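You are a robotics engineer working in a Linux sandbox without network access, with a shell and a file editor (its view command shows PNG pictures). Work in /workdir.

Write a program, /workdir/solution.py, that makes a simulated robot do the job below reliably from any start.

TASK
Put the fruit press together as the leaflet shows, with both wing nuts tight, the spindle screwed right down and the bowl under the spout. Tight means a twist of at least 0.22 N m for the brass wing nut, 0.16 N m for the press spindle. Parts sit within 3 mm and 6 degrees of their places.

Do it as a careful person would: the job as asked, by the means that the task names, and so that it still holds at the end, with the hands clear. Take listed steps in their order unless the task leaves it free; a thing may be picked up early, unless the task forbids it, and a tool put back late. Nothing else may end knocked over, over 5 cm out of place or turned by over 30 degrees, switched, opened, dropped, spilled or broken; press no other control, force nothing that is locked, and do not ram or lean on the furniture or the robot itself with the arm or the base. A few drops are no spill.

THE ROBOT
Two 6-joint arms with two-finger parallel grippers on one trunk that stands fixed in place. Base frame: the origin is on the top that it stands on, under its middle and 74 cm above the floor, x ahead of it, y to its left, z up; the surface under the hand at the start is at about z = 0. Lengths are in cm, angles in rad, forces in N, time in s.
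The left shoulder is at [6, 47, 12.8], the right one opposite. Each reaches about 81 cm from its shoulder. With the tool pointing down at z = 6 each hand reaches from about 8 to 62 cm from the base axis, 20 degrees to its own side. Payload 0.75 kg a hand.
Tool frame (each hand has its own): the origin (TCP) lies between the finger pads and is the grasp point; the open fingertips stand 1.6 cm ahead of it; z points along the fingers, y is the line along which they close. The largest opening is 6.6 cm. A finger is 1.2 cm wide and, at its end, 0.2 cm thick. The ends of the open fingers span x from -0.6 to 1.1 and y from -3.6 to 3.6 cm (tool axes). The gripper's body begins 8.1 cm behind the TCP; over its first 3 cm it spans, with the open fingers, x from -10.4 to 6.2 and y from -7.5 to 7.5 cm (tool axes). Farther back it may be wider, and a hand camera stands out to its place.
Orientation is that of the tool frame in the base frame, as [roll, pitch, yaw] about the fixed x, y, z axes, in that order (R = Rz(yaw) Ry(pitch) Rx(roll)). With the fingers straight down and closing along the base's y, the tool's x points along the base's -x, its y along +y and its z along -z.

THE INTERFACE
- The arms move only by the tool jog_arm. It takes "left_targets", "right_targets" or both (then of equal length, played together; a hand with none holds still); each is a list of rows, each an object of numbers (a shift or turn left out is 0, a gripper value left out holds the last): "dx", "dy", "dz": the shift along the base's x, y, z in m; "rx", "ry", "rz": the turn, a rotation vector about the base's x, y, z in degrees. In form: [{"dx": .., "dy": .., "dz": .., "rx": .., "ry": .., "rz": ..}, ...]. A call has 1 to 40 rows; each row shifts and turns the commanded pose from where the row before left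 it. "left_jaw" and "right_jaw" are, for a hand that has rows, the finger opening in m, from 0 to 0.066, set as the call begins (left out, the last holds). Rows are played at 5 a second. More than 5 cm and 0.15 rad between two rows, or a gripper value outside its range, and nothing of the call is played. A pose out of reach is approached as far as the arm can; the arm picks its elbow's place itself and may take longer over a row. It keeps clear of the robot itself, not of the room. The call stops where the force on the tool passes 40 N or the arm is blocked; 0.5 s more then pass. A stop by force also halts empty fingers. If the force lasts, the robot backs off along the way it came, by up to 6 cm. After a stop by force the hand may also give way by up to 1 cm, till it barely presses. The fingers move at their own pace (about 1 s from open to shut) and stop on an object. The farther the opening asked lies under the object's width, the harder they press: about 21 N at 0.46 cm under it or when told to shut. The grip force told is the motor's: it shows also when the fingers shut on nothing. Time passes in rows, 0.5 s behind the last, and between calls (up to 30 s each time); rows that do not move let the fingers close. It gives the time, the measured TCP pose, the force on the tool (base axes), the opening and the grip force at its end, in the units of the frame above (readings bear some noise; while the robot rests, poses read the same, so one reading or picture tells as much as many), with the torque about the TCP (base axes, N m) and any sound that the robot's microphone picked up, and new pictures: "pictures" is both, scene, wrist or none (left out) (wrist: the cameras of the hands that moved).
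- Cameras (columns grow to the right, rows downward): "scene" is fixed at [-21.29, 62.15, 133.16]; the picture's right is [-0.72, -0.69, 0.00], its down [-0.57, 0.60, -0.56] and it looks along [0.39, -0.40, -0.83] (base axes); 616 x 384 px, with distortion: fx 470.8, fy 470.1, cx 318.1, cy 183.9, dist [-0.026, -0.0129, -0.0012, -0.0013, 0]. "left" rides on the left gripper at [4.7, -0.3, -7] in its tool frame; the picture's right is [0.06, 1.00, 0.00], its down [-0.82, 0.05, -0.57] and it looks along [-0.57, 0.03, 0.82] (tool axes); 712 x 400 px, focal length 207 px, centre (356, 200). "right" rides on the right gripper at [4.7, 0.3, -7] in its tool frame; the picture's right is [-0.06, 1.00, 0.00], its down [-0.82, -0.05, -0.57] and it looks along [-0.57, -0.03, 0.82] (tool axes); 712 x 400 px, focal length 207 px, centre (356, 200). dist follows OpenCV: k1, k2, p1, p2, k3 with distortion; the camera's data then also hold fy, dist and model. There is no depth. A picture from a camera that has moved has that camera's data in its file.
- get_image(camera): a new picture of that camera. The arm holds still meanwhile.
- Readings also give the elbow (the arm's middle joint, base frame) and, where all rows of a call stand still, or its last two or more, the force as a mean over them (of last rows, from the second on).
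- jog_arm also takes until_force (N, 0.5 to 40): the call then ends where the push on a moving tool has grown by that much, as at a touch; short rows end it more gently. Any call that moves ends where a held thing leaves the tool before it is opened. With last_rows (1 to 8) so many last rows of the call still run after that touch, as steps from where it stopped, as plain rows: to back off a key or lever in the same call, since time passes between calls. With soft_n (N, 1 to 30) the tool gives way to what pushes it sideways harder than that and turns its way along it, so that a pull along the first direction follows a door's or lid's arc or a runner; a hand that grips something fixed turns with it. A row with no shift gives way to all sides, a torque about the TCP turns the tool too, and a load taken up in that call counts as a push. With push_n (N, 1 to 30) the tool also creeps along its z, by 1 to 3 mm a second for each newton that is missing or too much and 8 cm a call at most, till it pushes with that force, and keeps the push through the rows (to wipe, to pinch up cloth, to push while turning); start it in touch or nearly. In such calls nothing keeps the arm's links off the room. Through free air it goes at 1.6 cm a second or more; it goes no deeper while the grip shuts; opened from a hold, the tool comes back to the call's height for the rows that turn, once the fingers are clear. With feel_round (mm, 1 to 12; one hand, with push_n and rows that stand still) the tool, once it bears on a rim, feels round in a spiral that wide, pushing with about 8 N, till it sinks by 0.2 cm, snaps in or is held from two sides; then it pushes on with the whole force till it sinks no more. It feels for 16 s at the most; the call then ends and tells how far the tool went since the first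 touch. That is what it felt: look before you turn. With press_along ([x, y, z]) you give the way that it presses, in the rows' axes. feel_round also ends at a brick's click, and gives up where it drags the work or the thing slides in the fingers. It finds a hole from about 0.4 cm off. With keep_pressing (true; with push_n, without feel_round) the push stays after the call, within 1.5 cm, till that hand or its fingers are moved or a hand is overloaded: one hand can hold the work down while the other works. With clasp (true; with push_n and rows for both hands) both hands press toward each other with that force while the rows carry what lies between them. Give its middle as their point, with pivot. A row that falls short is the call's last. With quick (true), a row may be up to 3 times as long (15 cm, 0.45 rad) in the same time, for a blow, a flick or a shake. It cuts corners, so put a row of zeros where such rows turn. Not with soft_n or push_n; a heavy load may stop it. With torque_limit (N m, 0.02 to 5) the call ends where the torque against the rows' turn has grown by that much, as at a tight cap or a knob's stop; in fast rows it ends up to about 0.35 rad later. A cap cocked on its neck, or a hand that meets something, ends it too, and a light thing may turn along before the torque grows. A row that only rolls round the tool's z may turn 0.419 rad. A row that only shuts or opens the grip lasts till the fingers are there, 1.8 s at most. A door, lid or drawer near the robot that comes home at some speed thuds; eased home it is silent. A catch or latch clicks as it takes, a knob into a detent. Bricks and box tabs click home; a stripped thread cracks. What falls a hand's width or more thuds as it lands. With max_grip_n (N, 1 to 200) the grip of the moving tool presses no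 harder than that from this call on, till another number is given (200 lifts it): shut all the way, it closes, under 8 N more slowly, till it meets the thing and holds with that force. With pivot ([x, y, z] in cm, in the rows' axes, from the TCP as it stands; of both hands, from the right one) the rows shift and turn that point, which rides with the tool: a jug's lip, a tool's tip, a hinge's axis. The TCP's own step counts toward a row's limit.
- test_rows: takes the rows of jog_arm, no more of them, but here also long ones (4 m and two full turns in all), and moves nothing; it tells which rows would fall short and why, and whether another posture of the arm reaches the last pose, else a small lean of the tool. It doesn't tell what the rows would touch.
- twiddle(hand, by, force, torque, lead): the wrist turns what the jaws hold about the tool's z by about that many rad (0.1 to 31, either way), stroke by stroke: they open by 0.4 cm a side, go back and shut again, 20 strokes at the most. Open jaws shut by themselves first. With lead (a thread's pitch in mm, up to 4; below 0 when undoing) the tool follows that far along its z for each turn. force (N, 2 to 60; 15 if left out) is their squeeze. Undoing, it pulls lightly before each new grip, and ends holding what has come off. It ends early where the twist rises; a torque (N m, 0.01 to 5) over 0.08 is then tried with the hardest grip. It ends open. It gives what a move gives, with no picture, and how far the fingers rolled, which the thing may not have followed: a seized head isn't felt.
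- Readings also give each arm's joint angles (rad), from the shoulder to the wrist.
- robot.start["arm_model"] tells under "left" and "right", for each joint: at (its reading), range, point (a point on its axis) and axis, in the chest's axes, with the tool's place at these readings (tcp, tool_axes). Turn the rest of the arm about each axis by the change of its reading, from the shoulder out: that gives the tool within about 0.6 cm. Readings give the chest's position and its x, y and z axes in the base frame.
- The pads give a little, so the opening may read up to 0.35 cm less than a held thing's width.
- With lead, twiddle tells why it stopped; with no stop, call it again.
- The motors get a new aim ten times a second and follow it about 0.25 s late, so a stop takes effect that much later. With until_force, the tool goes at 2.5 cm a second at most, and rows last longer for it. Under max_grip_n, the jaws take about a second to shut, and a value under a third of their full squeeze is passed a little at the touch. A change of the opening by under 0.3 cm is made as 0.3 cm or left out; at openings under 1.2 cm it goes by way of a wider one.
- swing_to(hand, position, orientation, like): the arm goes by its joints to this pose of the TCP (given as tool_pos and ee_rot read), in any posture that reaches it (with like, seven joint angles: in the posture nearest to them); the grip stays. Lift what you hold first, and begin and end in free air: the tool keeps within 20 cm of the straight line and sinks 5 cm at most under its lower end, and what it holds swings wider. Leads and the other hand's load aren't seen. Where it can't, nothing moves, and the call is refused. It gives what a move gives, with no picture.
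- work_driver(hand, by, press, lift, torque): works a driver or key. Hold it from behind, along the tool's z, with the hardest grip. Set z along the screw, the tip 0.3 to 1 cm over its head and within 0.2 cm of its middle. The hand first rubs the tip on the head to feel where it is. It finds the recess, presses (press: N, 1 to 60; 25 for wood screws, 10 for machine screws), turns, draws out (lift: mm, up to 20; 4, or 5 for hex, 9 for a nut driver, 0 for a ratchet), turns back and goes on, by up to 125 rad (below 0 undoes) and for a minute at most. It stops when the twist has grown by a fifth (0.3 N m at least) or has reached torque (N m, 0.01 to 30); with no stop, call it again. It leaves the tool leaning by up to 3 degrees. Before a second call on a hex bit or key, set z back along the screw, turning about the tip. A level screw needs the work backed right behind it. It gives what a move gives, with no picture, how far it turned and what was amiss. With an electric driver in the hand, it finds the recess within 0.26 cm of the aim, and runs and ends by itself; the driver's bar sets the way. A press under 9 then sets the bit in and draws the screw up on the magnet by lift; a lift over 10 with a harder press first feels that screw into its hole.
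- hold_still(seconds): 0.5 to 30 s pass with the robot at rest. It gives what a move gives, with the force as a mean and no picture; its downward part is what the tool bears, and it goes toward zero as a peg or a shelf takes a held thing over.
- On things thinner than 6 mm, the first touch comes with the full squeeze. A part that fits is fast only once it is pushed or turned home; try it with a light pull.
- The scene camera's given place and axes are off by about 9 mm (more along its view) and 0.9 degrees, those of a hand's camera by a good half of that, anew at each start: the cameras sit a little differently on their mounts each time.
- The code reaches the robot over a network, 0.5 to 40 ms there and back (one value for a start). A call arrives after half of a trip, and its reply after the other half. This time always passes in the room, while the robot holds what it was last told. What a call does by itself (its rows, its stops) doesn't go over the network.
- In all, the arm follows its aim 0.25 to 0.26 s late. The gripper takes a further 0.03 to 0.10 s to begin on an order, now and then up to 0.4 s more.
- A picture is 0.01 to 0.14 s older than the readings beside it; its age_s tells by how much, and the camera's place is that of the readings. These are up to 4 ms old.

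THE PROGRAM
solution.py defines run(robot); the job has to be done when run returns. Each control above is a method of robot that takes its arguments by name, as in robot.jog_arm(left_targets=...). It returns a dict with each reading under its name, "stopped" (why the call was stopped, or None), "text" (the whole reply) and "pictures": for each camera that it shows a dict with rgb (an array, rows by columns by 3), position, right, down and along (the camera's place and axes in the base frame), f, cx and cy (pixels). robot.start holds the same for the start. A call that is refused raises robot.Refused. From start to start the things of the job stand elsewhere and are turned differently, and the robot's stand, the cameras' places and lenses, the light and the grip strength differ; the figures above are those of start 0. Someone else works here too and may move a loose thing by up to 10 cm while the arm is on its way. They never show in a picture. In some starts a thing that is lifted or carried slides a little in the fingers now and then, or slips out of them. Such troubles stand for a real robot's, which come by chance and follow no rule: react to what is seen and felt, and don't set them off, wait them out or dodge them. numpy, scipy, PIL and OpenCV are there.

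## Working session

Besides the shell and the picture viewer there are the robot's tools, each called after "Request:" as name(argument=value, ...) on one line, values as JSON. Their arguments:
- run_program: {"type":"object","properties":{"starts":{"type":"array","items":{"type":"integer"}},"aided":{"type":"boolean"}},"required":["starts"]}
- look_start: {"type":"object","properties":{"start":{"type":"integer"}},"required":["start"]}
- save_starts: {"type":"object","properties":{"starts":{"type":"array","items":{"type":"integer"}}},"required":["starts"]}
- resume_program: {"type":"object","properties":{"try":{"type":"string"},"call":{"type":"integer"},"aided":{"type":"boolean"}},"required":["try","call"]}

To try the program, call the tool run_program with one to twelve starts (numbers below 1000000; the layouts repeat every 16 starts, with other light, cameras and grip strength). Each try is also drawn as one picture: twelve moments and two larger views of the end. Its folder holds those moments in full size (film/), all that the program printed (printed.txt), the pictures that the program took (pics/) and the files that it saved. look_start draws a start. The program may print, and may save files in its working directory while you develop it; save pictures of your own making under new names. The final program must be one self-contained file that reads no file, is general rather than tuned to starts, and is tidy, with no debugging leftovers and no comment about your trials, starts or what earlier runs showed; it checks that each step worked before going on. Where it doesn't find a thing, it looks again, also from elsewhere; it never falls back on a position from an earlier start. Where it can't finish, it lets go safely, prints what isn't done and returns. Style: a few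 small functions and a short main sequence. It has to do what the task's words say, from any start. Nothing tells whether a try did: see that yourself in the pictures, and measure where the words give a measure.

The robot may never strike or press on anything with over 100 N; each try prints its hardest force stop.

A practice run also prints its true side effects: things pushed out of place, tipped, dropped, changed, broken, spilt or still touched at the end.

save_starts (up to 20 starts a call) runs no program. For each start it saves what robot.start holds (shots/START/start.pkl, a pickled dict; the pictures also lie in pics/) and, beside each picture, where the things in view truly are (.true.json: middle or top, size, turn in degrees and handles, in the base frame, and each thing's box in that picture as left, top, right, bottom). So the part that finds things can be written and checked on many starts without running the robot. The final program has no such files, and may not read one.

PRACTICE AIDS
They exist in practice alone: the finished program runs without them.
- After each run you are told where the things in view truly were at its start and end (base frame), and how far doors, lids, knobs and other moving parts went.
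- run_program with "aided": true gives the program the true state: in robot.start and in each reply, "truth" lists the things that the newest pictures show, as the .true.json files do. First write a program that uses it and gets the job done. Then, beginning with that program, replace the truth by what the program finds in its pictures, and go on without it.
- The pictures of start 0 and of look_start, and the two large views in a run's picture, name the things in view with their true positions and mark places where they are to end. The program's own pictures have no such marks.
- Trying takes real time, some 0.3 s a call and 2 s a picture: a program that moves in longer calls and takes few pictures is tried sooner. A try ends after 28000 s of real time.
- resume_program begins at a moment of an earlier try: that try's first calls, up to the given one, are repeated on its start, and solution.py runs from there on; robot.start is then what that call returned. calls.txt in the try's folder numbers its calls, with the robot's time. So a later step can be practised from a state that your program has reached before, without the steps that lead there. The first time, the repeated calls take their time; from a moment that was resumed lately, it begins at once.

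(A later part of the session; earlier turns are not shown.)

```bash
cd /workdir; ls dev runs; wc -l dev/*.py; cat dev/eye.py
```

```text
dev:
__pycache__
all0.pkl
all1.pkl
all10.pkl
all11.pkl
all12.pkl
all13.pkl
all14.pkl
all15.pkl
all2.pkl
all3.pkl
all4.pkl
all5.pkl
all6.pkl
all7.pkl
all8.pkl
all9.pkl
arm.py
ba.py
c1.py
c2.py
c3.py
cal0.pkl
cal1.pkl
cal10.pkl
cal11.pkl
cal12.pkl
cal13.pkl
cal14.pkl
cal15.pkl
cal2.pkl
cal3.pkl
cal4.pkl
cal5.pkl
cal6.pkl
cal7.pkl
cal8.pkl
cal9.pkl
data.py
dbg.py
exp.py
eye.py
f1.py
f2.pkl
f2.py
h1.py
hands.py
k1.py
lab.py
m1.pkl
m1.py
m2.pkl
m2.py
m3.pkl
m3.py
models0.py
o1
o2
parts.py
plan.py
rec.py
sh.py
sight.py
t1.py
t10.py
t2.py
t3.py
t4.py
t5.py
t6.py
t7.py
t8.py
t9.py
tints.pkl
vw.py
w0.pkl
w1.pkl
w10.pkl
w11.pkl
w12.pkl
w13.pkl
w14.pkl
w15.pkl
w2.pkl
w3.pkl
w4.pkl
w5.pkl
w6.pkl
w7.pkl
w8.pkl
w9.pkl

runs:
002_start14
003_start0
004_start0
005_start0
006_start0
007_start0
008_start0
008_start1
008_start2
008_start3
008_start4
008_start5
008_start6
008_start7
009_start10
009_start11
009_start12
009_start13
009_start14
009_start15
009_start8
009_start9
010_start0
011_start0
  210 dev/arm.py
   78 dev/ba.py
   19 dev/c1.py
   39 dev/c2.py
   19 dev/c3.py
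    9 dev/data.py
   24 dev/dbg.py
   24 dev/exp.py
  306 dev/eye.py
   26 dev/f1.py
   43 dev/f2.py
   18 dev/h1.py
  180 dev/hands.py
   31 dev/k1.py
   40 dev/lab.py
    9 dev/m1.py
   26 dev/m2.py
   23 dev/m3.py
   60 dev/models0.py
   90 dev/parts.py
  148 dev/plan.py
    9 dev/rec.py
    8 dev/sh.py
  191 dev/sight.py
   20 dev/t1.py
   10 dev/t10.py
   18 dev/t2.py
    7 dev/t3.py
   18 dev/t4.py
   15 dev/t5.py
   11 dev/t6.py
   29 dev/t7.py
   20 dev/t8.py
    9 dev/t9.py
   26 dev/vw.py
 1813 total
import cv2
import numpy as np
from scipy.spatial.transform import Rotation

# ---------------------------------------------------------------- poses (4 x 4, cm)


def pose(p=(0, 0, 0), R=None):
    T = np.eye(4)
    T[:3, 3] = p
    if R is not None:
        T[:3, :3] = R
    return T


def turn(axis, deg):
    return pose(R=Rotation.from_euler(axis, deg, degrees=True).as_matrix())


def at(x=0.0, y=0.0, z=0.0, yaw=0.0):
    return pose((x, y, z)) @ turn('z', yaw)


def inv(T):
    return pose(-T[:3, :3].T @ T[:3, 3], T[:3, :3].T)


def put(T, pts):
    return np.asarray(pts, float) @ T[:3, :3].T + T[:3, 3]


def nudge(d):
    """The pose of a small step: three shifts and a rotation vector."""
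    return pose(d[:3], Rotation.from_rotvec(d[3:]).as_matrix())


def step_of(T):
    return np.r_[T[:3, 3], Rotation.from_matrix(T[:3, :3]).as_rotvec()]


def unit(v):
    return v / (np.linalg.norm(v, axis=-1, keepdims=True) + 1e-12)


def yaw_of(T):
    return np.degrees(np.arctan2(T[1, 0], T[0, 0]))


# ---------------------------------------------------------------- shapes: convex solids and their edges

ANY, RED, WOOD, BROWN, BLACK, STEEL, BRASS, CLAY, GREEN = range(9)


def ngon(r, n, z, phase=0.0):
    a = np.radians(phase) + np.arange(n) * 2 * np.pi / n
    return np.c_[r * np.cos(a), r * np.sin(a), np.full(n, float(z))]


def solid(low, high, stuff, T=None, smooth=False, hollow=False, body=True, rims=(1, 1), seams=True):
    """The frustum between two polygons. A hollow one is the wall of a hole."""
    low, high = (put(np.eye(4) if T is None else T, p) for p in (low, high))
    n, nxt = len(low), np.roll(np.arange(len(low)), -1)
    side = unit(np.cross(low[nxt] + high[nxt] - low - high, high + high[nxt] - low - low[nxt]))
    up = unit(np.cross(high, high[nxt]).sum(0))
    down = -unit(np.cross(low, low[nxt]).sum(0))
    planes = np.r_[np.c_[side, (side * low).sum(1)], [[*up, up @ high[0]], [*down, down @ low[0]]]]
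    side = -side if hollow else side
    groups = [(rims[0], low, low[nxt], side, np.tile(down, (n, 1)), 1),
              (rims[1], high, high[nxt], side, np.tile(up, (n, 1)), 1),
              (seams, low[nxt], high[nxt], side, side[nxt], not smooth)]
    edges = [np.c_[a, b, f, g, np.full(n, sharp), np.full(n, stuff)] for on, a, b, f, g, sharp in groups if on]
    return [dict(edges=np.vstack(edges + [np.zeros((0, 14))]), stuff=stuff, corners=np.r_[low, high],
                 planes=planes if body and not hollow else None)]


def box(sx, sy, z0, z1, stuff, T=None, **kw):
    c = np.array([[1, -1], [1, 1], [-1, 1], [-1, -1]]) * [sx / 2, sy / 2]
    return solid(np.c_[c, [z0] * 4], np.c_[c, [z1] * 4], stuff, T, **kw)


def rod(r0, r1, z0, z1, stuff, T=None, n=24, **kw):
    return solid(ngon(r0, n, z0), ngon(r1, n, z1), stuff, T, smooth=True, **kw)


def ring(r_in, r_out, z0, z1, stuff, n=24, phase=0.0, T=None, smooth=True, rims=(1, 1)):
    i0, i1, o0, o1 = (ngon(r, n, z, phase) for r in (r_in, r_out) for z in (z0, z1))
    parts = solid(o0, o1, stuff, T, smooth, body=False, rims=rims)
    parts += solid(i0, i1, stuff, T, hollow=True, seams=False, rims=rims)
    for k in range(n):
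        low, high = ([i[k - 1], o[k - 1], o[k], i[k]] for i, o in ((i0, o0), (i1, o1)))
        parts += solid(low, high, stuff, T, rims=(0, 0), seams=False)
    return parts


class Shape:
    def __init__(self, parts):
        self.edges = np.vstack([p['edges'] for p in parts])
        self.corners = np.vstack([p['corners'] for p in parts])
        self.solids = [p for p in parts if p['planes'] is not None]
        self.planes = np.tile([0.0, 0, 0, 1], (len(self.solids), max(len(p['planes']) for p in self.solids), 1))
        for row, p in zip(self.planes, self.solids):
            row[:len(p['planes'])] = p['planes']
        self.stuff = np.array([p['stuff'] for p in self.solids])
        self.centres = np.array([(p['corners'].min(0) + p['corners'].max(0)) / 2 for p in self.solids])
        self.radii = np.array([np.linalg.norm(p['corners'] - c, axis=1).max()
                               for p, c in zip(self.solids, self.centres)])

    def cast(self, eye, rays):
        """Distance and stuff of the first solid along each unit ray."""
        far, stuff = np.full(len(rays), 1e3), np.zeros(len(rays), int)
        to = self.centres - eye
        along = rays @ to.T
        i, k = np.nonzero(((to * to).sum(1) - along ** 2 < self.radii ** 2) & (along > -self.radii))
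        slope = np.einsum('pkj,pj->pk', self.planes[k, :, :3], rays[i])
        t = (self.planes[:, :, 3] - self.planes[:, :, :3] @ eye)[k] / np.where(abs(slope) < 1e-9, 1e-9, slope)
        enter = np.where(slope < -1e-9, t, 0).max(1, initial=0)
        hit = enter < np.where(slope < -1e-9, 1e3, t).min(1, initial=1e3)
        order = np.argsort(-enter[hit])
        far[i[hit][order]], stuff[i[hit][order]] = enter[hit][order], self.stuff[k[hit][order]]
        return far, stuff


# ---------------------------------------------------------------- pictures

TINTS = [  # stuff, weight, mean and spread of the tint against the table's
    (RED, 1, (1.55, 0.1, -1.0), (0.3, 0.11, 0.6)),
    (WOOD, 1, (0.42, -0.3, -0.1), (0.06, 0.08, 0.35)),
    (WOOD, 0.4, (0.54, -0.5, -1.1), (0.08, 0.12, 0.5)),
    (BROWN, 1, (0.7, -0.36, -0.8), (0.09, 0.14, 0.5)),
    (BROWN, 0.3, (0.52, -0.1, -0.4), (0.1, 0.1, 0.3)),
    (BLACK, 1, (0.16, 0.14, -1.7), (0.08, 0.1, 0.55)),
    (STEEL, 0.7, (0.17, 0.1, -0.2), (0.08, 0.12, 0.55)),
    (BRASS, 0.7, (0.44, -0.7, -0.7), (0.13, 0.25, 0.75)),
    (CLAY, 0.7, (0.65, -0.25, -0.2), (0.22, 0.2, 0.45)),
    (GREEN, 2, (0.0, 0.0, -0.1), (0.05, 0.06, 0.4))]
TINT_LOW, TINT_STEP = np.array([-0.4, -1.6, -3.0]), np.array([0.035, 0.035, 0.065])


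def chance_table():
    tint = np.moveaxis(np.mgrid[:64, :64, :64], 0, -1) * TINT_STEP + TINT_LOW
    like = np.zeros((64, 64, 64, 9))
    for stuff, weight, mean, spread in TINTS:
        like[..., stuff] += weight / np.prod(spread) * (1 + (((tint - mean) / spread) ** 2).sum(-1) / 8) ** -5.5
    return (255 * (like / like.max(-1, keepdims=True)) ** 0.6).astype(np.uint8)


CHANCES = chance_table()


class View:
    """A picture with the pose T of its camera (right, down, along) in the base frame."""

    def __init__(self, picture):
        self.rgb = cv2.GaussianBlur(np.asarray(picture['rgb'], np.float32), (0, 0), 0.6)
        axes = Rotation.from_matrix(np.array([picture[k] for k in ('right', 'down', 'along')], float).T)
        self.T = pose(picture['position'], axes.as_matrix())
        self.f = np.array([picture['f'], picture.get('fy', picture['f'])])
        self.c = np.array([picture['cx'], picture['cy']]) - 0.5
        self.dist = picture.get('dist', (0, 0))[:2]
        self.size = np.array(self.rgb.shape[1::-1])
        self.blind = np.zeros(self.rgb.shape[:2], np.uint8)
        self.stuff = None

    def tints(self):
        """Red and blue against green, and brightness, all as logarithms."""
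        log = np.log(self.rgb + 8)
        return np.stack([log[..., 0] - log[..., 1], log[..., 2] - log[..., 1], log.mean(-1)], -1)

    def paint(self, green):
        """Give each pixel its chances (0 to 255) of being each stuff, by its tint against the table's."""
        cell = np.clip(np.rint((self.tints() - green - TINT_LOW) / TINT_STEP), 0, 63).astype(int)
        self.stuff = CHANCES[cell[..., 0], cell[..., 1], cell[..., 2]]

    def chance(self, uv, stuff=slice(None)):
        u, v = np.moveaxis(np.clip(np.rint(uv), 0, self.size - 1).astype(int), -1, 0)
        return self.stuff[v, u, stuff] / np.float32(255)

    def pixels(self, pts):
        """Where points of the base frame show; far outside if they lie behind the camera."""
        p = put(inv(self.T), pts)
        xy = np.clip(p[..., :2] / np.maximum(p[..., 2:], 1e-3), -50, 50)
        r2 = np.minimum((xy * xy).sum(-1, keepdims=True), 1.5)
        return xy * (1 + self.dist[0] * r2 + self.dist[1] * r2 * r2) * self.f + self.c

    def rays(self, uv):
        xy = (uv - self.c) / self.f
        r2 = (xy * xy).sum(-1, keepdims=True)
        xy = xy / (1 + self.dist[0] * r2 + self.dist[1] * r2 * r2)
        return unit(np.concatenate([xy, np.ones_like(r2)], -1)) @ self.T[:3, :3].T

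    def shows(self, uv, margin=3):
        inside = ((uv >= margin) & (uv <= self.size - 1 - margin)).all(-1)
        u, v = np.moveaxis(np.clip(np.rint(uv), 0, self.size - 1).astype(int), -1, 0)
        return inside & (self.blind[v, u] == 0)

    def cast(self, bodies, rays):
        far, stuff = np.full(len(rays), 1e3), np.zeros(len(rays), int)
        for shape, T in bodies:
            d, s = shape.cast(put(inv(T), self.T[:3, 3]), rays @ T[:3, :3])
            stuff, far = np.where(d < far, s, stuff), np.minimum(d, far)
        return far, stuff


def sample(image, uv):
    maps = uv.reshape(len(uv), -1, 2).astype(np.float32)
    out = cv2.remap(image, maps[..., 0], maps[..., 1], cv2.INTER_LINEAR, borderMode=cv2.BORDER_REPLICATE)
    return out.reshape(uv.shape[:-1] + image.shape[2:])


def outline(view, shape, T, others=(), gap=4.0):
    """Points on the edges of a shape that the view should show, with the stuff on both their sides."""
    eye = put(inv(T), view.T[:3, 3])
    e = shape.edges
    a, b = e[:, 0:3], e[:, 3:6]
    front = [((eye - a) * e[:, k:k + 3]).sum(1) > 0 for k in (6, 9)]
    index = np.nonzero(np.where(e[:, 12] > 0, front[0] | front[1], front[0] ^ front[1]))[0]
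    span = np.linalg.norm(np.cross(unit(a - eye), unit(b - eye))[index], axis=1) * view.f[0]
    count = np.where(span > 1.5, np.ceil(span / gap), 0).astype(int)
    share = (np.arange(count.sum()) - np.repeat(count.cumsum() - count, count) + 0.5) / np.repeat(count, count)
    index = np.repeat(index, count)
    near, far = (np.linalg.norm(end - eye, axis=1)[index] for end in (a, b))
    share = share * near / (share * near + (1 - share) * far)
    local = a[index] + share[:, None] * (b - a)[index]
    pts = put(T, local)
    uv = view.pixels(pts)
    bodies = [(shape, T), *others]
    keep = np.nonzero(view.shows(uv))[0]
    to = pts[keep] - view.T[:3, 3]
    keep = keep[view.cast(bodies, unit(to))[0] > np.linalg.norm(to, axis=1) - 0.08]
    index, share, local, pts, uv = (x[keep] for x in (index, share, local, pts, uv))
    along = unit(view.pixels(pts + 0.01 * unit((b - a)[index]) @ T[:3, :3].T) - uv)
    normal = along[:, ::-1] * [1, -1]
    sides = view.cast(bodies, view.rays(np.r_[uv - 1.2 * normal, uv + 1.2 * normal]))[1].reshape(2, -1).T
    return dict(index=index, share=share, local=local, uv=uv, normal=normal, sides=sides,
                own=e[index, 13].astype(int))


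def find_edges(view, line, reach):
    """For each outline point, the offsets along its normal and the merits of the three likeliest edges."""
    steps = np.arange(-reach - 3, reach + 4.0)
    uv = line['uv'][:, None] + steps[None, :, None] * line['normal'][:, None]
    along = line['normal'][:, None, ::-1] * [1, -1]
    colour = sum(sample(view.rgb, uv + k * along) for k in (-1.2, 0, 1.2)) / 3
    slope = np.linalg.norm(colour[:, 2:] - colour[:, :-2], axis=2)[:, 1:-1]
    left, mid, right = slope[:, :-2], slope[:, 1:-1], slope[:, 2:]
    offset = steps[3:-3] + 0.5 * (left - right) / np.minimum(left + right - 2 * mid, -1e-6)
    contrast = (mid / (np.linalg.norm(colour[:, 3:-3], axis=2) + 60)) ** 2
    merit = contrast / (contrast + 0.1 ** 2) * (mid > left) * (mid >= right) * view.shows(uv[:, 3:-3])
    merit = merit * agreement(view, line, uv)
    best = np.argsort(-merit, axis=1)[:, :3]
    merit = np.take_along_axis(merit, best, 1)
    return np.where(merit > 0, np.take_along_axis(offset, best, 1), 0), merit


def match(offset, merit, moved, blur):
    """The weighted misfit of each outline point, which has moved along its normal since the search."""
    miss = offset - moved[:, None]
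    like = merit * np.exp(-0.5 * (miss / blur) ** 2)
    total = like.sum(1)
    return (like * miss).sum(1) / (total + 1e-9), total / (total + 0.25)


def agreement(view, line, uv):
    """How well the colours on both sides of each candidate edge suit the stuff that should lie there."""
    chance = np.ones((len(uv), uv.shape[1] - 6))
    for stuff, beside in zip(line['sides'].T, (uv[:, 1:-5], uv[:, 5:-1])):
        known = stuff[:, None] != ANY
        p = view.chance(beside, np.where(stuff == ANY, line['own'], stuff)[:, None])
        chance *= np.where(known, 0.2 + 0.8 * np.sqrt(p), 1 - 0.6 * p)
    return chance


def adjust(terms, x, sigma, reaches, centre=0.0):
    """Fit the numbers x to the pictures' edges, held to centre by their spread sigma.

    terms(x) lists (view, camera pose, shape, its pose, other bodies). Returns x, and for each term the count of
    outline points and of those that found an edge."""
    x, sigma = np.array(x, float), np.asarray(sigma, float)
    for reach in reaches:
        now = terms(x)
        nearby = [terms(x + 1e-3 * sigma * e) for e in np.eye(len(x))]
        found, tally = [], np.zeros((len(now), 2))
        for k, (view, camera, shape, T, others) in enumerate(now):
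            view.T = camera
            line = outline(view, shape, T, others)
            if len(line['uv']) < 4:
                continue
            pts = put(T, line['local'])
            pull = np.stack([((view.pixels(pts + 1e-3 * e) - line['uv']) * line['normal']).sum(1)
                             for e in np.eye(3)], 1) / 1e-3 @ T[:3, :3]
            steps = np.array([inv(T) @ camera @ inv(n[k][1]) @ n[k][3] for n in nearby])
            steps = np.c_[steps[:, :3, 3], (steps[:, [2, 0, 1], [1, 2, 0]] - steps[:, [1, 2, 0], [2, 0, 1]]) / 2]
            found.append((k, np.c_[pull, np.cross(line['local'], pull)] @ steps.T / 1e-3, *find_edges(view, line, reach)))
        step, blur = np.zeros(len(x)), max(0.8, reach / 3)
        for _ in range(6):
            H, g = np.eye(len(x)), (centre - x) / sigma - step
            for k, J, offset, merit in found:
                miss, weight = match(offset, merit, J @ step, blur)
                tally[k] = len(weight), weight.sum()
                weight = weight / blur ** 2 / (1 + len(weight) / 300)
                H, g = H + J.T @ (J * weight[:, None]), g + J.T @ (weight * miss)
            step += np.linalg.solve(H, g)
        x += step * sigma
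    for view, camera, *_ in terms(x):
        view.T = camera
    return x, tally
```

```bash
cd /workdir; cat dev/parts.py dev/arm.py
```

```text
from eye import *

# ---------------------------------------------------------------- the parts, each standing on its own origin

BOARD, FLOOR, POCKET_TOP, POCKET_RING = 1.32, 6.4, 7.76, 6.81
POST, SHOULDER, STUD_TOP, MAT = 11.81, 16.51, 19.24, -12.78
OCTAGON = 1 / np.cos(np.pi / 8)


def press_solids():
    s = box(26.33, 27.76, 0, BOARD, BROWN, at(-3.255))
    s += rod(3.03, 3.03, 1.2, BOARD + 0.02, WOOD, at(MAT), n=32, rims=(0, 1))
    s += ring(8.69, 9.22, FLOOR, 7.4, RED, n=32, rims=(0, 1)) + rod(9.19, 9.22, 5.55, FLOOR, RED, n=32, rims=(1, 0))
    s += box(2.71, 2.18, 5.65, 5.9, RED, at(-10.245))
    for side in (-1, 1):
        for k in range(8):
            pocket = at(yaw=22.5 + 45 * k) @ at(POCKET_RING)
            s += box(0.38, 3.35, FLOOR, POCKET_TOP, RED, pocket @ at(side * 0.88))
            s += box(1.28, 0.38, FLOOR, POCKET_TOP, RED, pocket @ at(0, side * 2.42))
        post = at(0, side * POST)
        s += rod(0.8, 0.8, 3, SHOULDER, STEEL, post) + rod(0.36, 0.36, SHOULDER, STUD_TOP, STEEL, post, 16, rims=(0, 1))
        s += rod(1.35, 1.47, BOARD, 2, RED, post, rims=(1, 0)) + rod(1.47, 0.95, 2, 3, RED, post, rims=(0, 0))
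        s += box(2, 2.5, 6.2, 6.44, RED, at(0, side * 10.15)) + box(2.71, 0.35, 5.9, 6.94, RED, at(-10.245, side * 1.01))
        for x in (-15.03, 8.52):
            s += rod(0.47, 0.47, 1.2, 1.54, STEEL, at(x, side * 12.49), 12, rims=(0, 1), seams=False)
    return s


def bore(r, z0, z1, stuff, T=None, n=12):
    return rod(r, r, z0, z1 + 0.01, stuff, T, n, hollow=True, rims=(0, 1), seams=False)


def both(make):
    return make(np.eye(4)) + make(turn('z', 180))


WING = np.array([[0.86, 0.21], [2.23, 1.09], [2.23, 2.08], [1.41, 2.08], [0.86, 1.19]])
SLOTS = [at(x, y, 0.6) for x in (-6, -2, 2, 6) for y in (-3.3, 3.3)]
SOLIDS = dict(
    press=press_solids(),
    grid=box(10.6, 1.4, 0.77, 1.6, WOOD) + both(lambda T: box(7.14, 1.4, 0.77, 1.6, WOOD, T @ at(0, 3.49))
                                                + box(1.18, 8.8, 0, 0.77, WOOD, T @ at(2.45))),
    plate=rod(5.8, 5.8, 0, 1.17, WOOD, n=40) + rod(1.57, 1.57, 1.17, 3.8, RED),
    block=box(4.6, 4.6, 0, 2.4, BROWN),
    stave=box(1.2, 4.4, 0, 8, WOOD),
    hoop=ring(6.7 * OCTAGON, 7.85 * OCTAGON, 1.2, 1.7, BLACK, 8, 22.5, smooth=False)
    + ring(7.5 * OCTAGON, 7.85 * OCTAGON, 0, 1.2, BLACK, 8, 22.5, smooth=False, rims=(1, 0)),
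    beam=box(27, 3, 0, 1.35, RED) + rod(1.45, 1.45, 1.35, 2.2, BRASS) + bore(0.89, 1.35, 2.2, BRASS, n=24)
    + both(lambda T: bore(0.46, 0, 1.35, RED, T @ at(POST))),
    nut=rod(0.92, 0.92, 0, 1.17, BRASS, n=20) + bore(0.43, 0, 1.17, BRASS)
    + both(lambda T: solid(np.c_[WING, [-0.25] * 5], np.c_[WING, [0.25] * 5], BRASS, T @ turn('x', 90))),
    spindle=rod(0.6, 0.6, 0, 5.09, STEEL, n=16, rims=(1, 0)) + rod(1.07, 1.07, 5.09, 7.2, STEEL)
    + rod(0.57, 0.57, -4.2, 4.2, BLACK, at(z=6.31) @ turn('y', 90), 16),
    bowl=rod(2.03, 2.63, 0, 0.87, CLAY, rims=(1, 0)) + rod(2.63, 2.77, 0.87, 1.98, CLAY, rims=(0, 0))
    + rod(2.77, 2.8, 1.98, 3.3, CLAY, rims=(0, 1)) + rod(2.51, 2.51, 3, 3.31, STEEL, rims=(0, 1), seams=False),
    rack=box(17, 13.25, 0, 2.2, WOOD),
    stand=box(6, 6, 0, 3, WOOD) + box(1.6, 1.6, 0, 3.01, WOOD, hollow=True, rims=(0, 1), seams=False))
SOLIDS['leaflet'] = sum((box(18 - 1.5 * k, 42, 0, 3 * k + 3, STEEL, at(0.75 * k)) for k in range(9)), [])
SOLIDS['mast'] = rod(5, 5, 0, 150, BLACK, n=12) + both(lambda T: rod(9, 9, 0, 16, BLACK, at(4) @ T @ at(0, 47), 12))
SOLIDS['sheet'] = box(18, 42, 0, 0.3, STEEL)
SOLIDS['staves'] = SOLIDS['rack'] + sum((box(1.2, 4.4, 1.6, 8, WOOD, T) for T in SLOTS), [])
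SHAPES = {name: Shape(solids) for name, solids in SOLIDS.items()}
TABLE = (Shape(box(400, 400, -1, 0, GREEN)), np.eye(4))

FINGER_TIP = np.array([[0.85, 0.02, 1.54], [0.85, 0.06, 1.54], [-0.29, 0.06, 1.54], [-0.29, 0.02, 1.54]])
FINGER_ROOT = np.array([[1.84, 0.42, -3], [1.84, 1.83, -3], [-1.77, 1.88, -3], [-1.77, 0.42, -3]])


def fingers(width):
    sections = [[((s + [0, width / 2, 0]) * [1, side, 1])[::side] for s in (FINGER_ROOT, FINGER_TIP)] for side in (1, -1)]
    return Shape(sum((solid(root, tip, BLACK, rims=(0, 1)) for root, tip in sections), []))


class Thing:
    def __init__(self, kind, T):
        self.kind, self.shape, self.T = kind, SHAPES[kind], T
        self.placed = False

    @property
    def body(self):
        return self.shape, self.T

    @property
    def middle(self):
        return put(self.T, (self.shape.corners.min(0) + self.shape.corners.max(0)) / 2)

    def covers(self, p):
        """Whether a point lies over or under this thing's bulk."""
        hull = cv2.convexHull(put(self.T, self.shape.corners)[:, :2].astype(np.float32))
        return cv2.pointPolygonTest(hull, (float(p[0]), float(p[1])), True) > -0.4
import copy
from parts import *

# ---------------------------------------------------------------- the arms

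DOWN = pose(R=np.diag([-1.0, 1, -1]))
UPPER, CRANK = np.hypot(5.955, 30), np.arctan2(5.955, 30)
FORE, HAND, REACH = 30.0, 19.97, 59.7
LOW, HIGH = np.array([-2.9, -1.3, 0.3, -2.4, 0.2, -2.95]), np.array([2.9, 1.17, 2.75, 2.4, 2.14, 2.95])
BAND = np.radians([0.28, 0.5, 0.45, 0.1, 0.06, 0.3])
CAL_SIGMA = np.r_[np.radians([0.7, 0.8, 0.8, 3.5, 3.5, 3.5]), 0.3, 0.3, 0.5, [0.006] * 3, 1, 1, 1, 0.01, 0.01]


def spin(axis, a):
    """Turns about y (1) or z (2) by an array of angles."""
    T = np.tile(np.eye(4), np.shape(a) + (1, 1))
    i, j = (axis + 1) % 3, (axis + 2) % 3
    T[..., i, i] = T[..., j, j] = np.cos(a)
    T[..., j, i], T[..., i, j] = np.sin(a), -np.sin(a)
    return T


def aimed(p, yaw, tilt=0.0):
    """The tool at p with its camera facing yaw, the fingers leaning that way by tilt."""
    return at(*p, yaw) @ turn('y', -tilt) @ DOWN


def links(shoulder, q):
    """The frames of the upper arm, the forearm and the tool."""
    q = np.moveaxis(q, -1, 0)
    upper = pose(shoulder) @ spin(2, q[0]) @ spin(1, q[1])
    fore = upper @ at(5.955, 0, 30) @ spin(1, q[2])
    return upper, fore, fore @ at(z=FORE) @ spin(2, q[3]) @ spin(1, q[4]) @ spin(2, q[5]) @ at(z=HAND)


def joints(shoulder, T):
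    """The joint angles for tool poses; the arm is straight where they lie too far."""
    w = np.moveaxis(T[..., :3, 3] - HAND * T[..., :3, 2] - shoulder, -1, 0)
    out = np.hypot(w[0], w[1])
    bend = np.arccos(np.clip((out ** 2 + w[2] ** 2 - UPPER ** 2 - FORE ** 2) / (2 * UPPER * FORE), -1, 1))
    waist = np.arctan2(w[1], w[0])
    lift = np.arctan2(out, w[2]) - np.arctan2(FORE * np.sin(bend), UPPER + FORE * np.cos(bend))
    M = spin(1, -lift - bend) @ spin(2, -waist) @ T
    return np.stack([waist, lift - CRANK, bend + CRANK, np.arctan2(M[..., 1, 2], M[..., 0, 2]),
                     np.arccos(np.clip(M[..., 2, 2], -1, 1)), np.arctan2(M[..., 2, 1], -M[..., 2, 0])], -1)


def span(q):
    return np.sqrt(UPPER ** 2 + FORE ** 2 + 2 * UPPER * FORE * np.cos(q[..., 2] - CRANK))


def reachable(q, spare=0.0):
    return (q > LOW).all(-1) & (q < HIGH).all(-1) & (span(q) < REACH - spare)


class Mishap(Exception):
    """Something went otherwise than planned."""


class Link:
    """The robot with its newest reply."""

    def __init__(self, robot):
        self.robot, self.reply = robot, robot.start

    def call(self, control, **arguments):
        self.reply = getattr(self.robot, control)(**arguments)
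        return self.reply


class Arm:
    """One arm. Its readings are corrected by cal: joint offsets, camera mount, base shift and sag."""

    def __init__(self, link, name):
        start = link.reply
        self.link, self.name, self.side = link, name, 1 if name == 'left' else -1
        self.shoulder = np.add(start['chest position'], start['arm_model'][name]['point'][1])
        self.mount = inv(self.reading()) @ View(start['pictures'][name]).T
        self.cal, self.slack = np.zeros(len(CAL_SIGMA)), np.zeros(6)
        self.held, self.grasp, self.greens = None, None, []

    def reading(self):
        turned = Rotation.from_euler('xyz', self.link.reply[self.name + '_ee_rot'])
        return pose(self.link.reply[self.name + '_tool_pos'], turned.as_matrix())

    @property
    def q(self):
        return joints(self.shoulder, self.reading())

    @property
    def width(self):
        return self.link.reply[self.name + '_gripper_width']

    @property
    def tool(self):
        return self.place(self.q)

    def error(self, q, cal):
        fore = np.sin(q[..., 1] + q[..., 2])
        sag = np.zeros(q.shape)
        sag[..., 1], sag[..., 2] = cal[15] * (np.sin(q[..., 1] + CRANK) + 0.7 * fore - 1), cal[16] * (fore - 1)
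        return cal[:6] + sag

    def place(self, q, cal=None):
        """Where the tool truly is at these joint readings."""
        cal = self.cal if cal is None else cal
        return links(self.shoulder + cal[12:15], q + self.error(q, cal))[2]

    def camera(self, q, cal=None):
        cal = self.cal if cal is None else cal
        return self.place(q, cal) @ self.mount @ nudge(cal[6:12])

    def solve(self, T):
        """The joint readings at which the tool is truly at T."""
        q = joints(self.shoulder + self.cal[12:15], T)
        return q - self.error(q, self.cal)

    def look(self):
        self.play([], pictures='wrist')
        return self.view()

    def view(self):
        """The picture of the newest reply."""
        view = View(self.link.reply['pictures'][self.name])
        view.arm, view.q, view.width = self, self.q, self.width
        tint = view.tints()[::4, ::4]
        table = (abs(tint[..., 0] + tint[..., 1] + 0.35) < 0.1) & (abs(tint[..., 0] + 0.11) < 0.17) & (tint[..., 2] > 4)
        if table.sum() > 500:
            self.greens.append(np.median(tint[table], 0))
        view.paint(np.median(self.greens or [(-0.11, -0.25, 4.9)], 0))
        self.mask(view)
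        return view

    def mask(self, view):
        """Blind a view where the fingers show."""
        view.T, blind = self.mount @ nudge(self.cal[6:12]), np.zeros_like(view.blind)
        bulge = np.array([[x, y, z] for x, z in ((1.9, -3), (-2.4, -5.3), (-2.6, -6.8)) for y in (0.5, 14)])
        for side in (-1, 1):
            for section in (FINGER_TIP, bulge):
                uv = view.pixels((np.r_[FINGER_ROOT, section] + [0, view.width / 2, 0]) * [1, side, 1])
                cv2.fillConvexPoly(blind, cv2.convexHull(np.rint(uv).astype(np.int32)), 1)
        view.T, view.blind = self.camera(view.q), cv2.dilate(blind, np.ones((7, 7), np.uint8))

    def play(self, path, hold=1, jaw=None, **options):
        """Run through joint readings, one a row, leading each joint by its friction's dead band."""
        slack, run, aims = self.slack, np.zeros(6), [self.q + self.slack]
        for q, last in zip(path, [self.q, *path]):
            slack = np.clip(slack + 25 * (q - last), -BAND, BAND)
            run = np.where(run * (q - last) < 0, 0, run) + q - last
            aims.append(q + slack)
        poses = links(self.shoulder, np.array(aims))[2]
        rows = []
        for a, b in zip(poses, poses[1:]):
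            shift, turned = b[:3, 3] - a[:3, 3], step_of(b @ inv(a))[3:]
            n = int(max(np.linalg.norm(shift) / 4.9, np.linalg.norm(turned) / 0.148)) + 1
            rows += [dict(zip(('dx', 'dy', 'dz', 'rx', 'ry', 'rz'),
                              np.r_[shift / 100 / n, np.degrees(turned) / n].tolist()))] * n
        rows += [{}] * hold
        if jaw is not None:
            options[self.name + '_jaw'] = float(np.clip(jaw, 0, 6.6)) / 100
        for k in range(0, len(rows), 40):
            if self.link.call('jog_arm', **{self.name + '_targets': rows[k:k + 40]}, **options)['stopped']:
                break
        self.slack = np.where(abs(run) > 1.5 * BAND, slack, np.clip(aims[-1] - self.q, -BAND, BAND))
        return self.link.reply['stopped']

    def spaced(self, way, pace):
        """Points along a way in joint space, one a row, with a gentle start and end."""
        way = np.array(way)
        fine = np.vstack([np.linspace(a, b, 12, endpoint=False) for a, b in zip(way, way[1:])] + [way[-1:]])
        T = links(self.shoulder, fine)[2]
        turned = Rotation.from_matrix(T[1:, :3, :3] @ T[:-1, :3, :3].transpose(0, 2, 1)).magnitude()
        length = np.r_[0, np.maximum(np.linalg.norm(np.diff(T[:, :3, 3], axis=0), axis=1) / pace,
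                                     turned / min(0.13, 0.05 * pace)).cumsum()]
        n = int(length[-1]) + 1
        steps = np.minimum(1, 0.4 * np.minimum(np.arange(n + 2) + 1, n + 2 - np.arange(n + 2))) if n > 2 else np.ones(n)
        marks = steps.cumsum() / steps.sum() * length[-1]
        return np.array([np.interp(marks, length, column) for column in fine.T]).T

    def sweep(self, way, pace=4.0, **options):
        return self.play(self.spaced([self.q, *way], pace), **options)

    def line(self, T, start=None):
        """The joint readings along a straight line to T."""
        start = self.tool if start is None else start
        shift, turned = T[:3, 3] - start[:3, 3], step_of(T @ inv(start))[3:]
        n = int(max(np.linalg.norm(shift) / 0.7, np.linalg.norm(turned) / 0.08)) + 1
        return self.solve(np.array([pose(start[:3, 3] + s * shift, nudge(np.r_[0, 0, 0, s * turned])[:3, :3]
                                         @ start[:3, :3]) for s in np.linspace(0, 1, n + 1)[1:]]))

    def slide(self, T, pace=1.0, **options):
        return self.sweep(self.line(T), pace, **options)

    def settle(self, T, point=(0, 0, 1.2), within=0.05, tries=4):
        """Creep till a point of the tool is where T has it, sparing joints that would have to turn round."""
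        def miss(q):
            now = self.place(q)
            return np.r_[(put(T, point) - put(now, point)) * [1, 1, 0.3], 3 * step_of(T @ inv(now))[3:]]

        for _ in range(tries):
            q, wish = self.q, self.solve(T) - self.q
            if np.linalg.norm(miss(q)[:3]) < within and abs(wish).max() < 0.012:
                break
            free = (wish * self.slack > 0) | (abs(wish) > BAND)
            free[3:5] = True
            slopes = np.array([miss(q) - miss(q + 1e-4 * e) for e in np.eye(6)[free]]).T / 1e-4
            step = np.zeros(6)
            step[free] = np.linalg.solve(slopes.T @ slopes + np.eye(free.sum()), slopes.T @ miss(q))
            self.play([q + step * ((step * self.slack > 0) | (abs(wish) > BAND) | (BAND < 0.002))], hold=2)
        return np.linalg.norm(miss(self.q)[:3])
```

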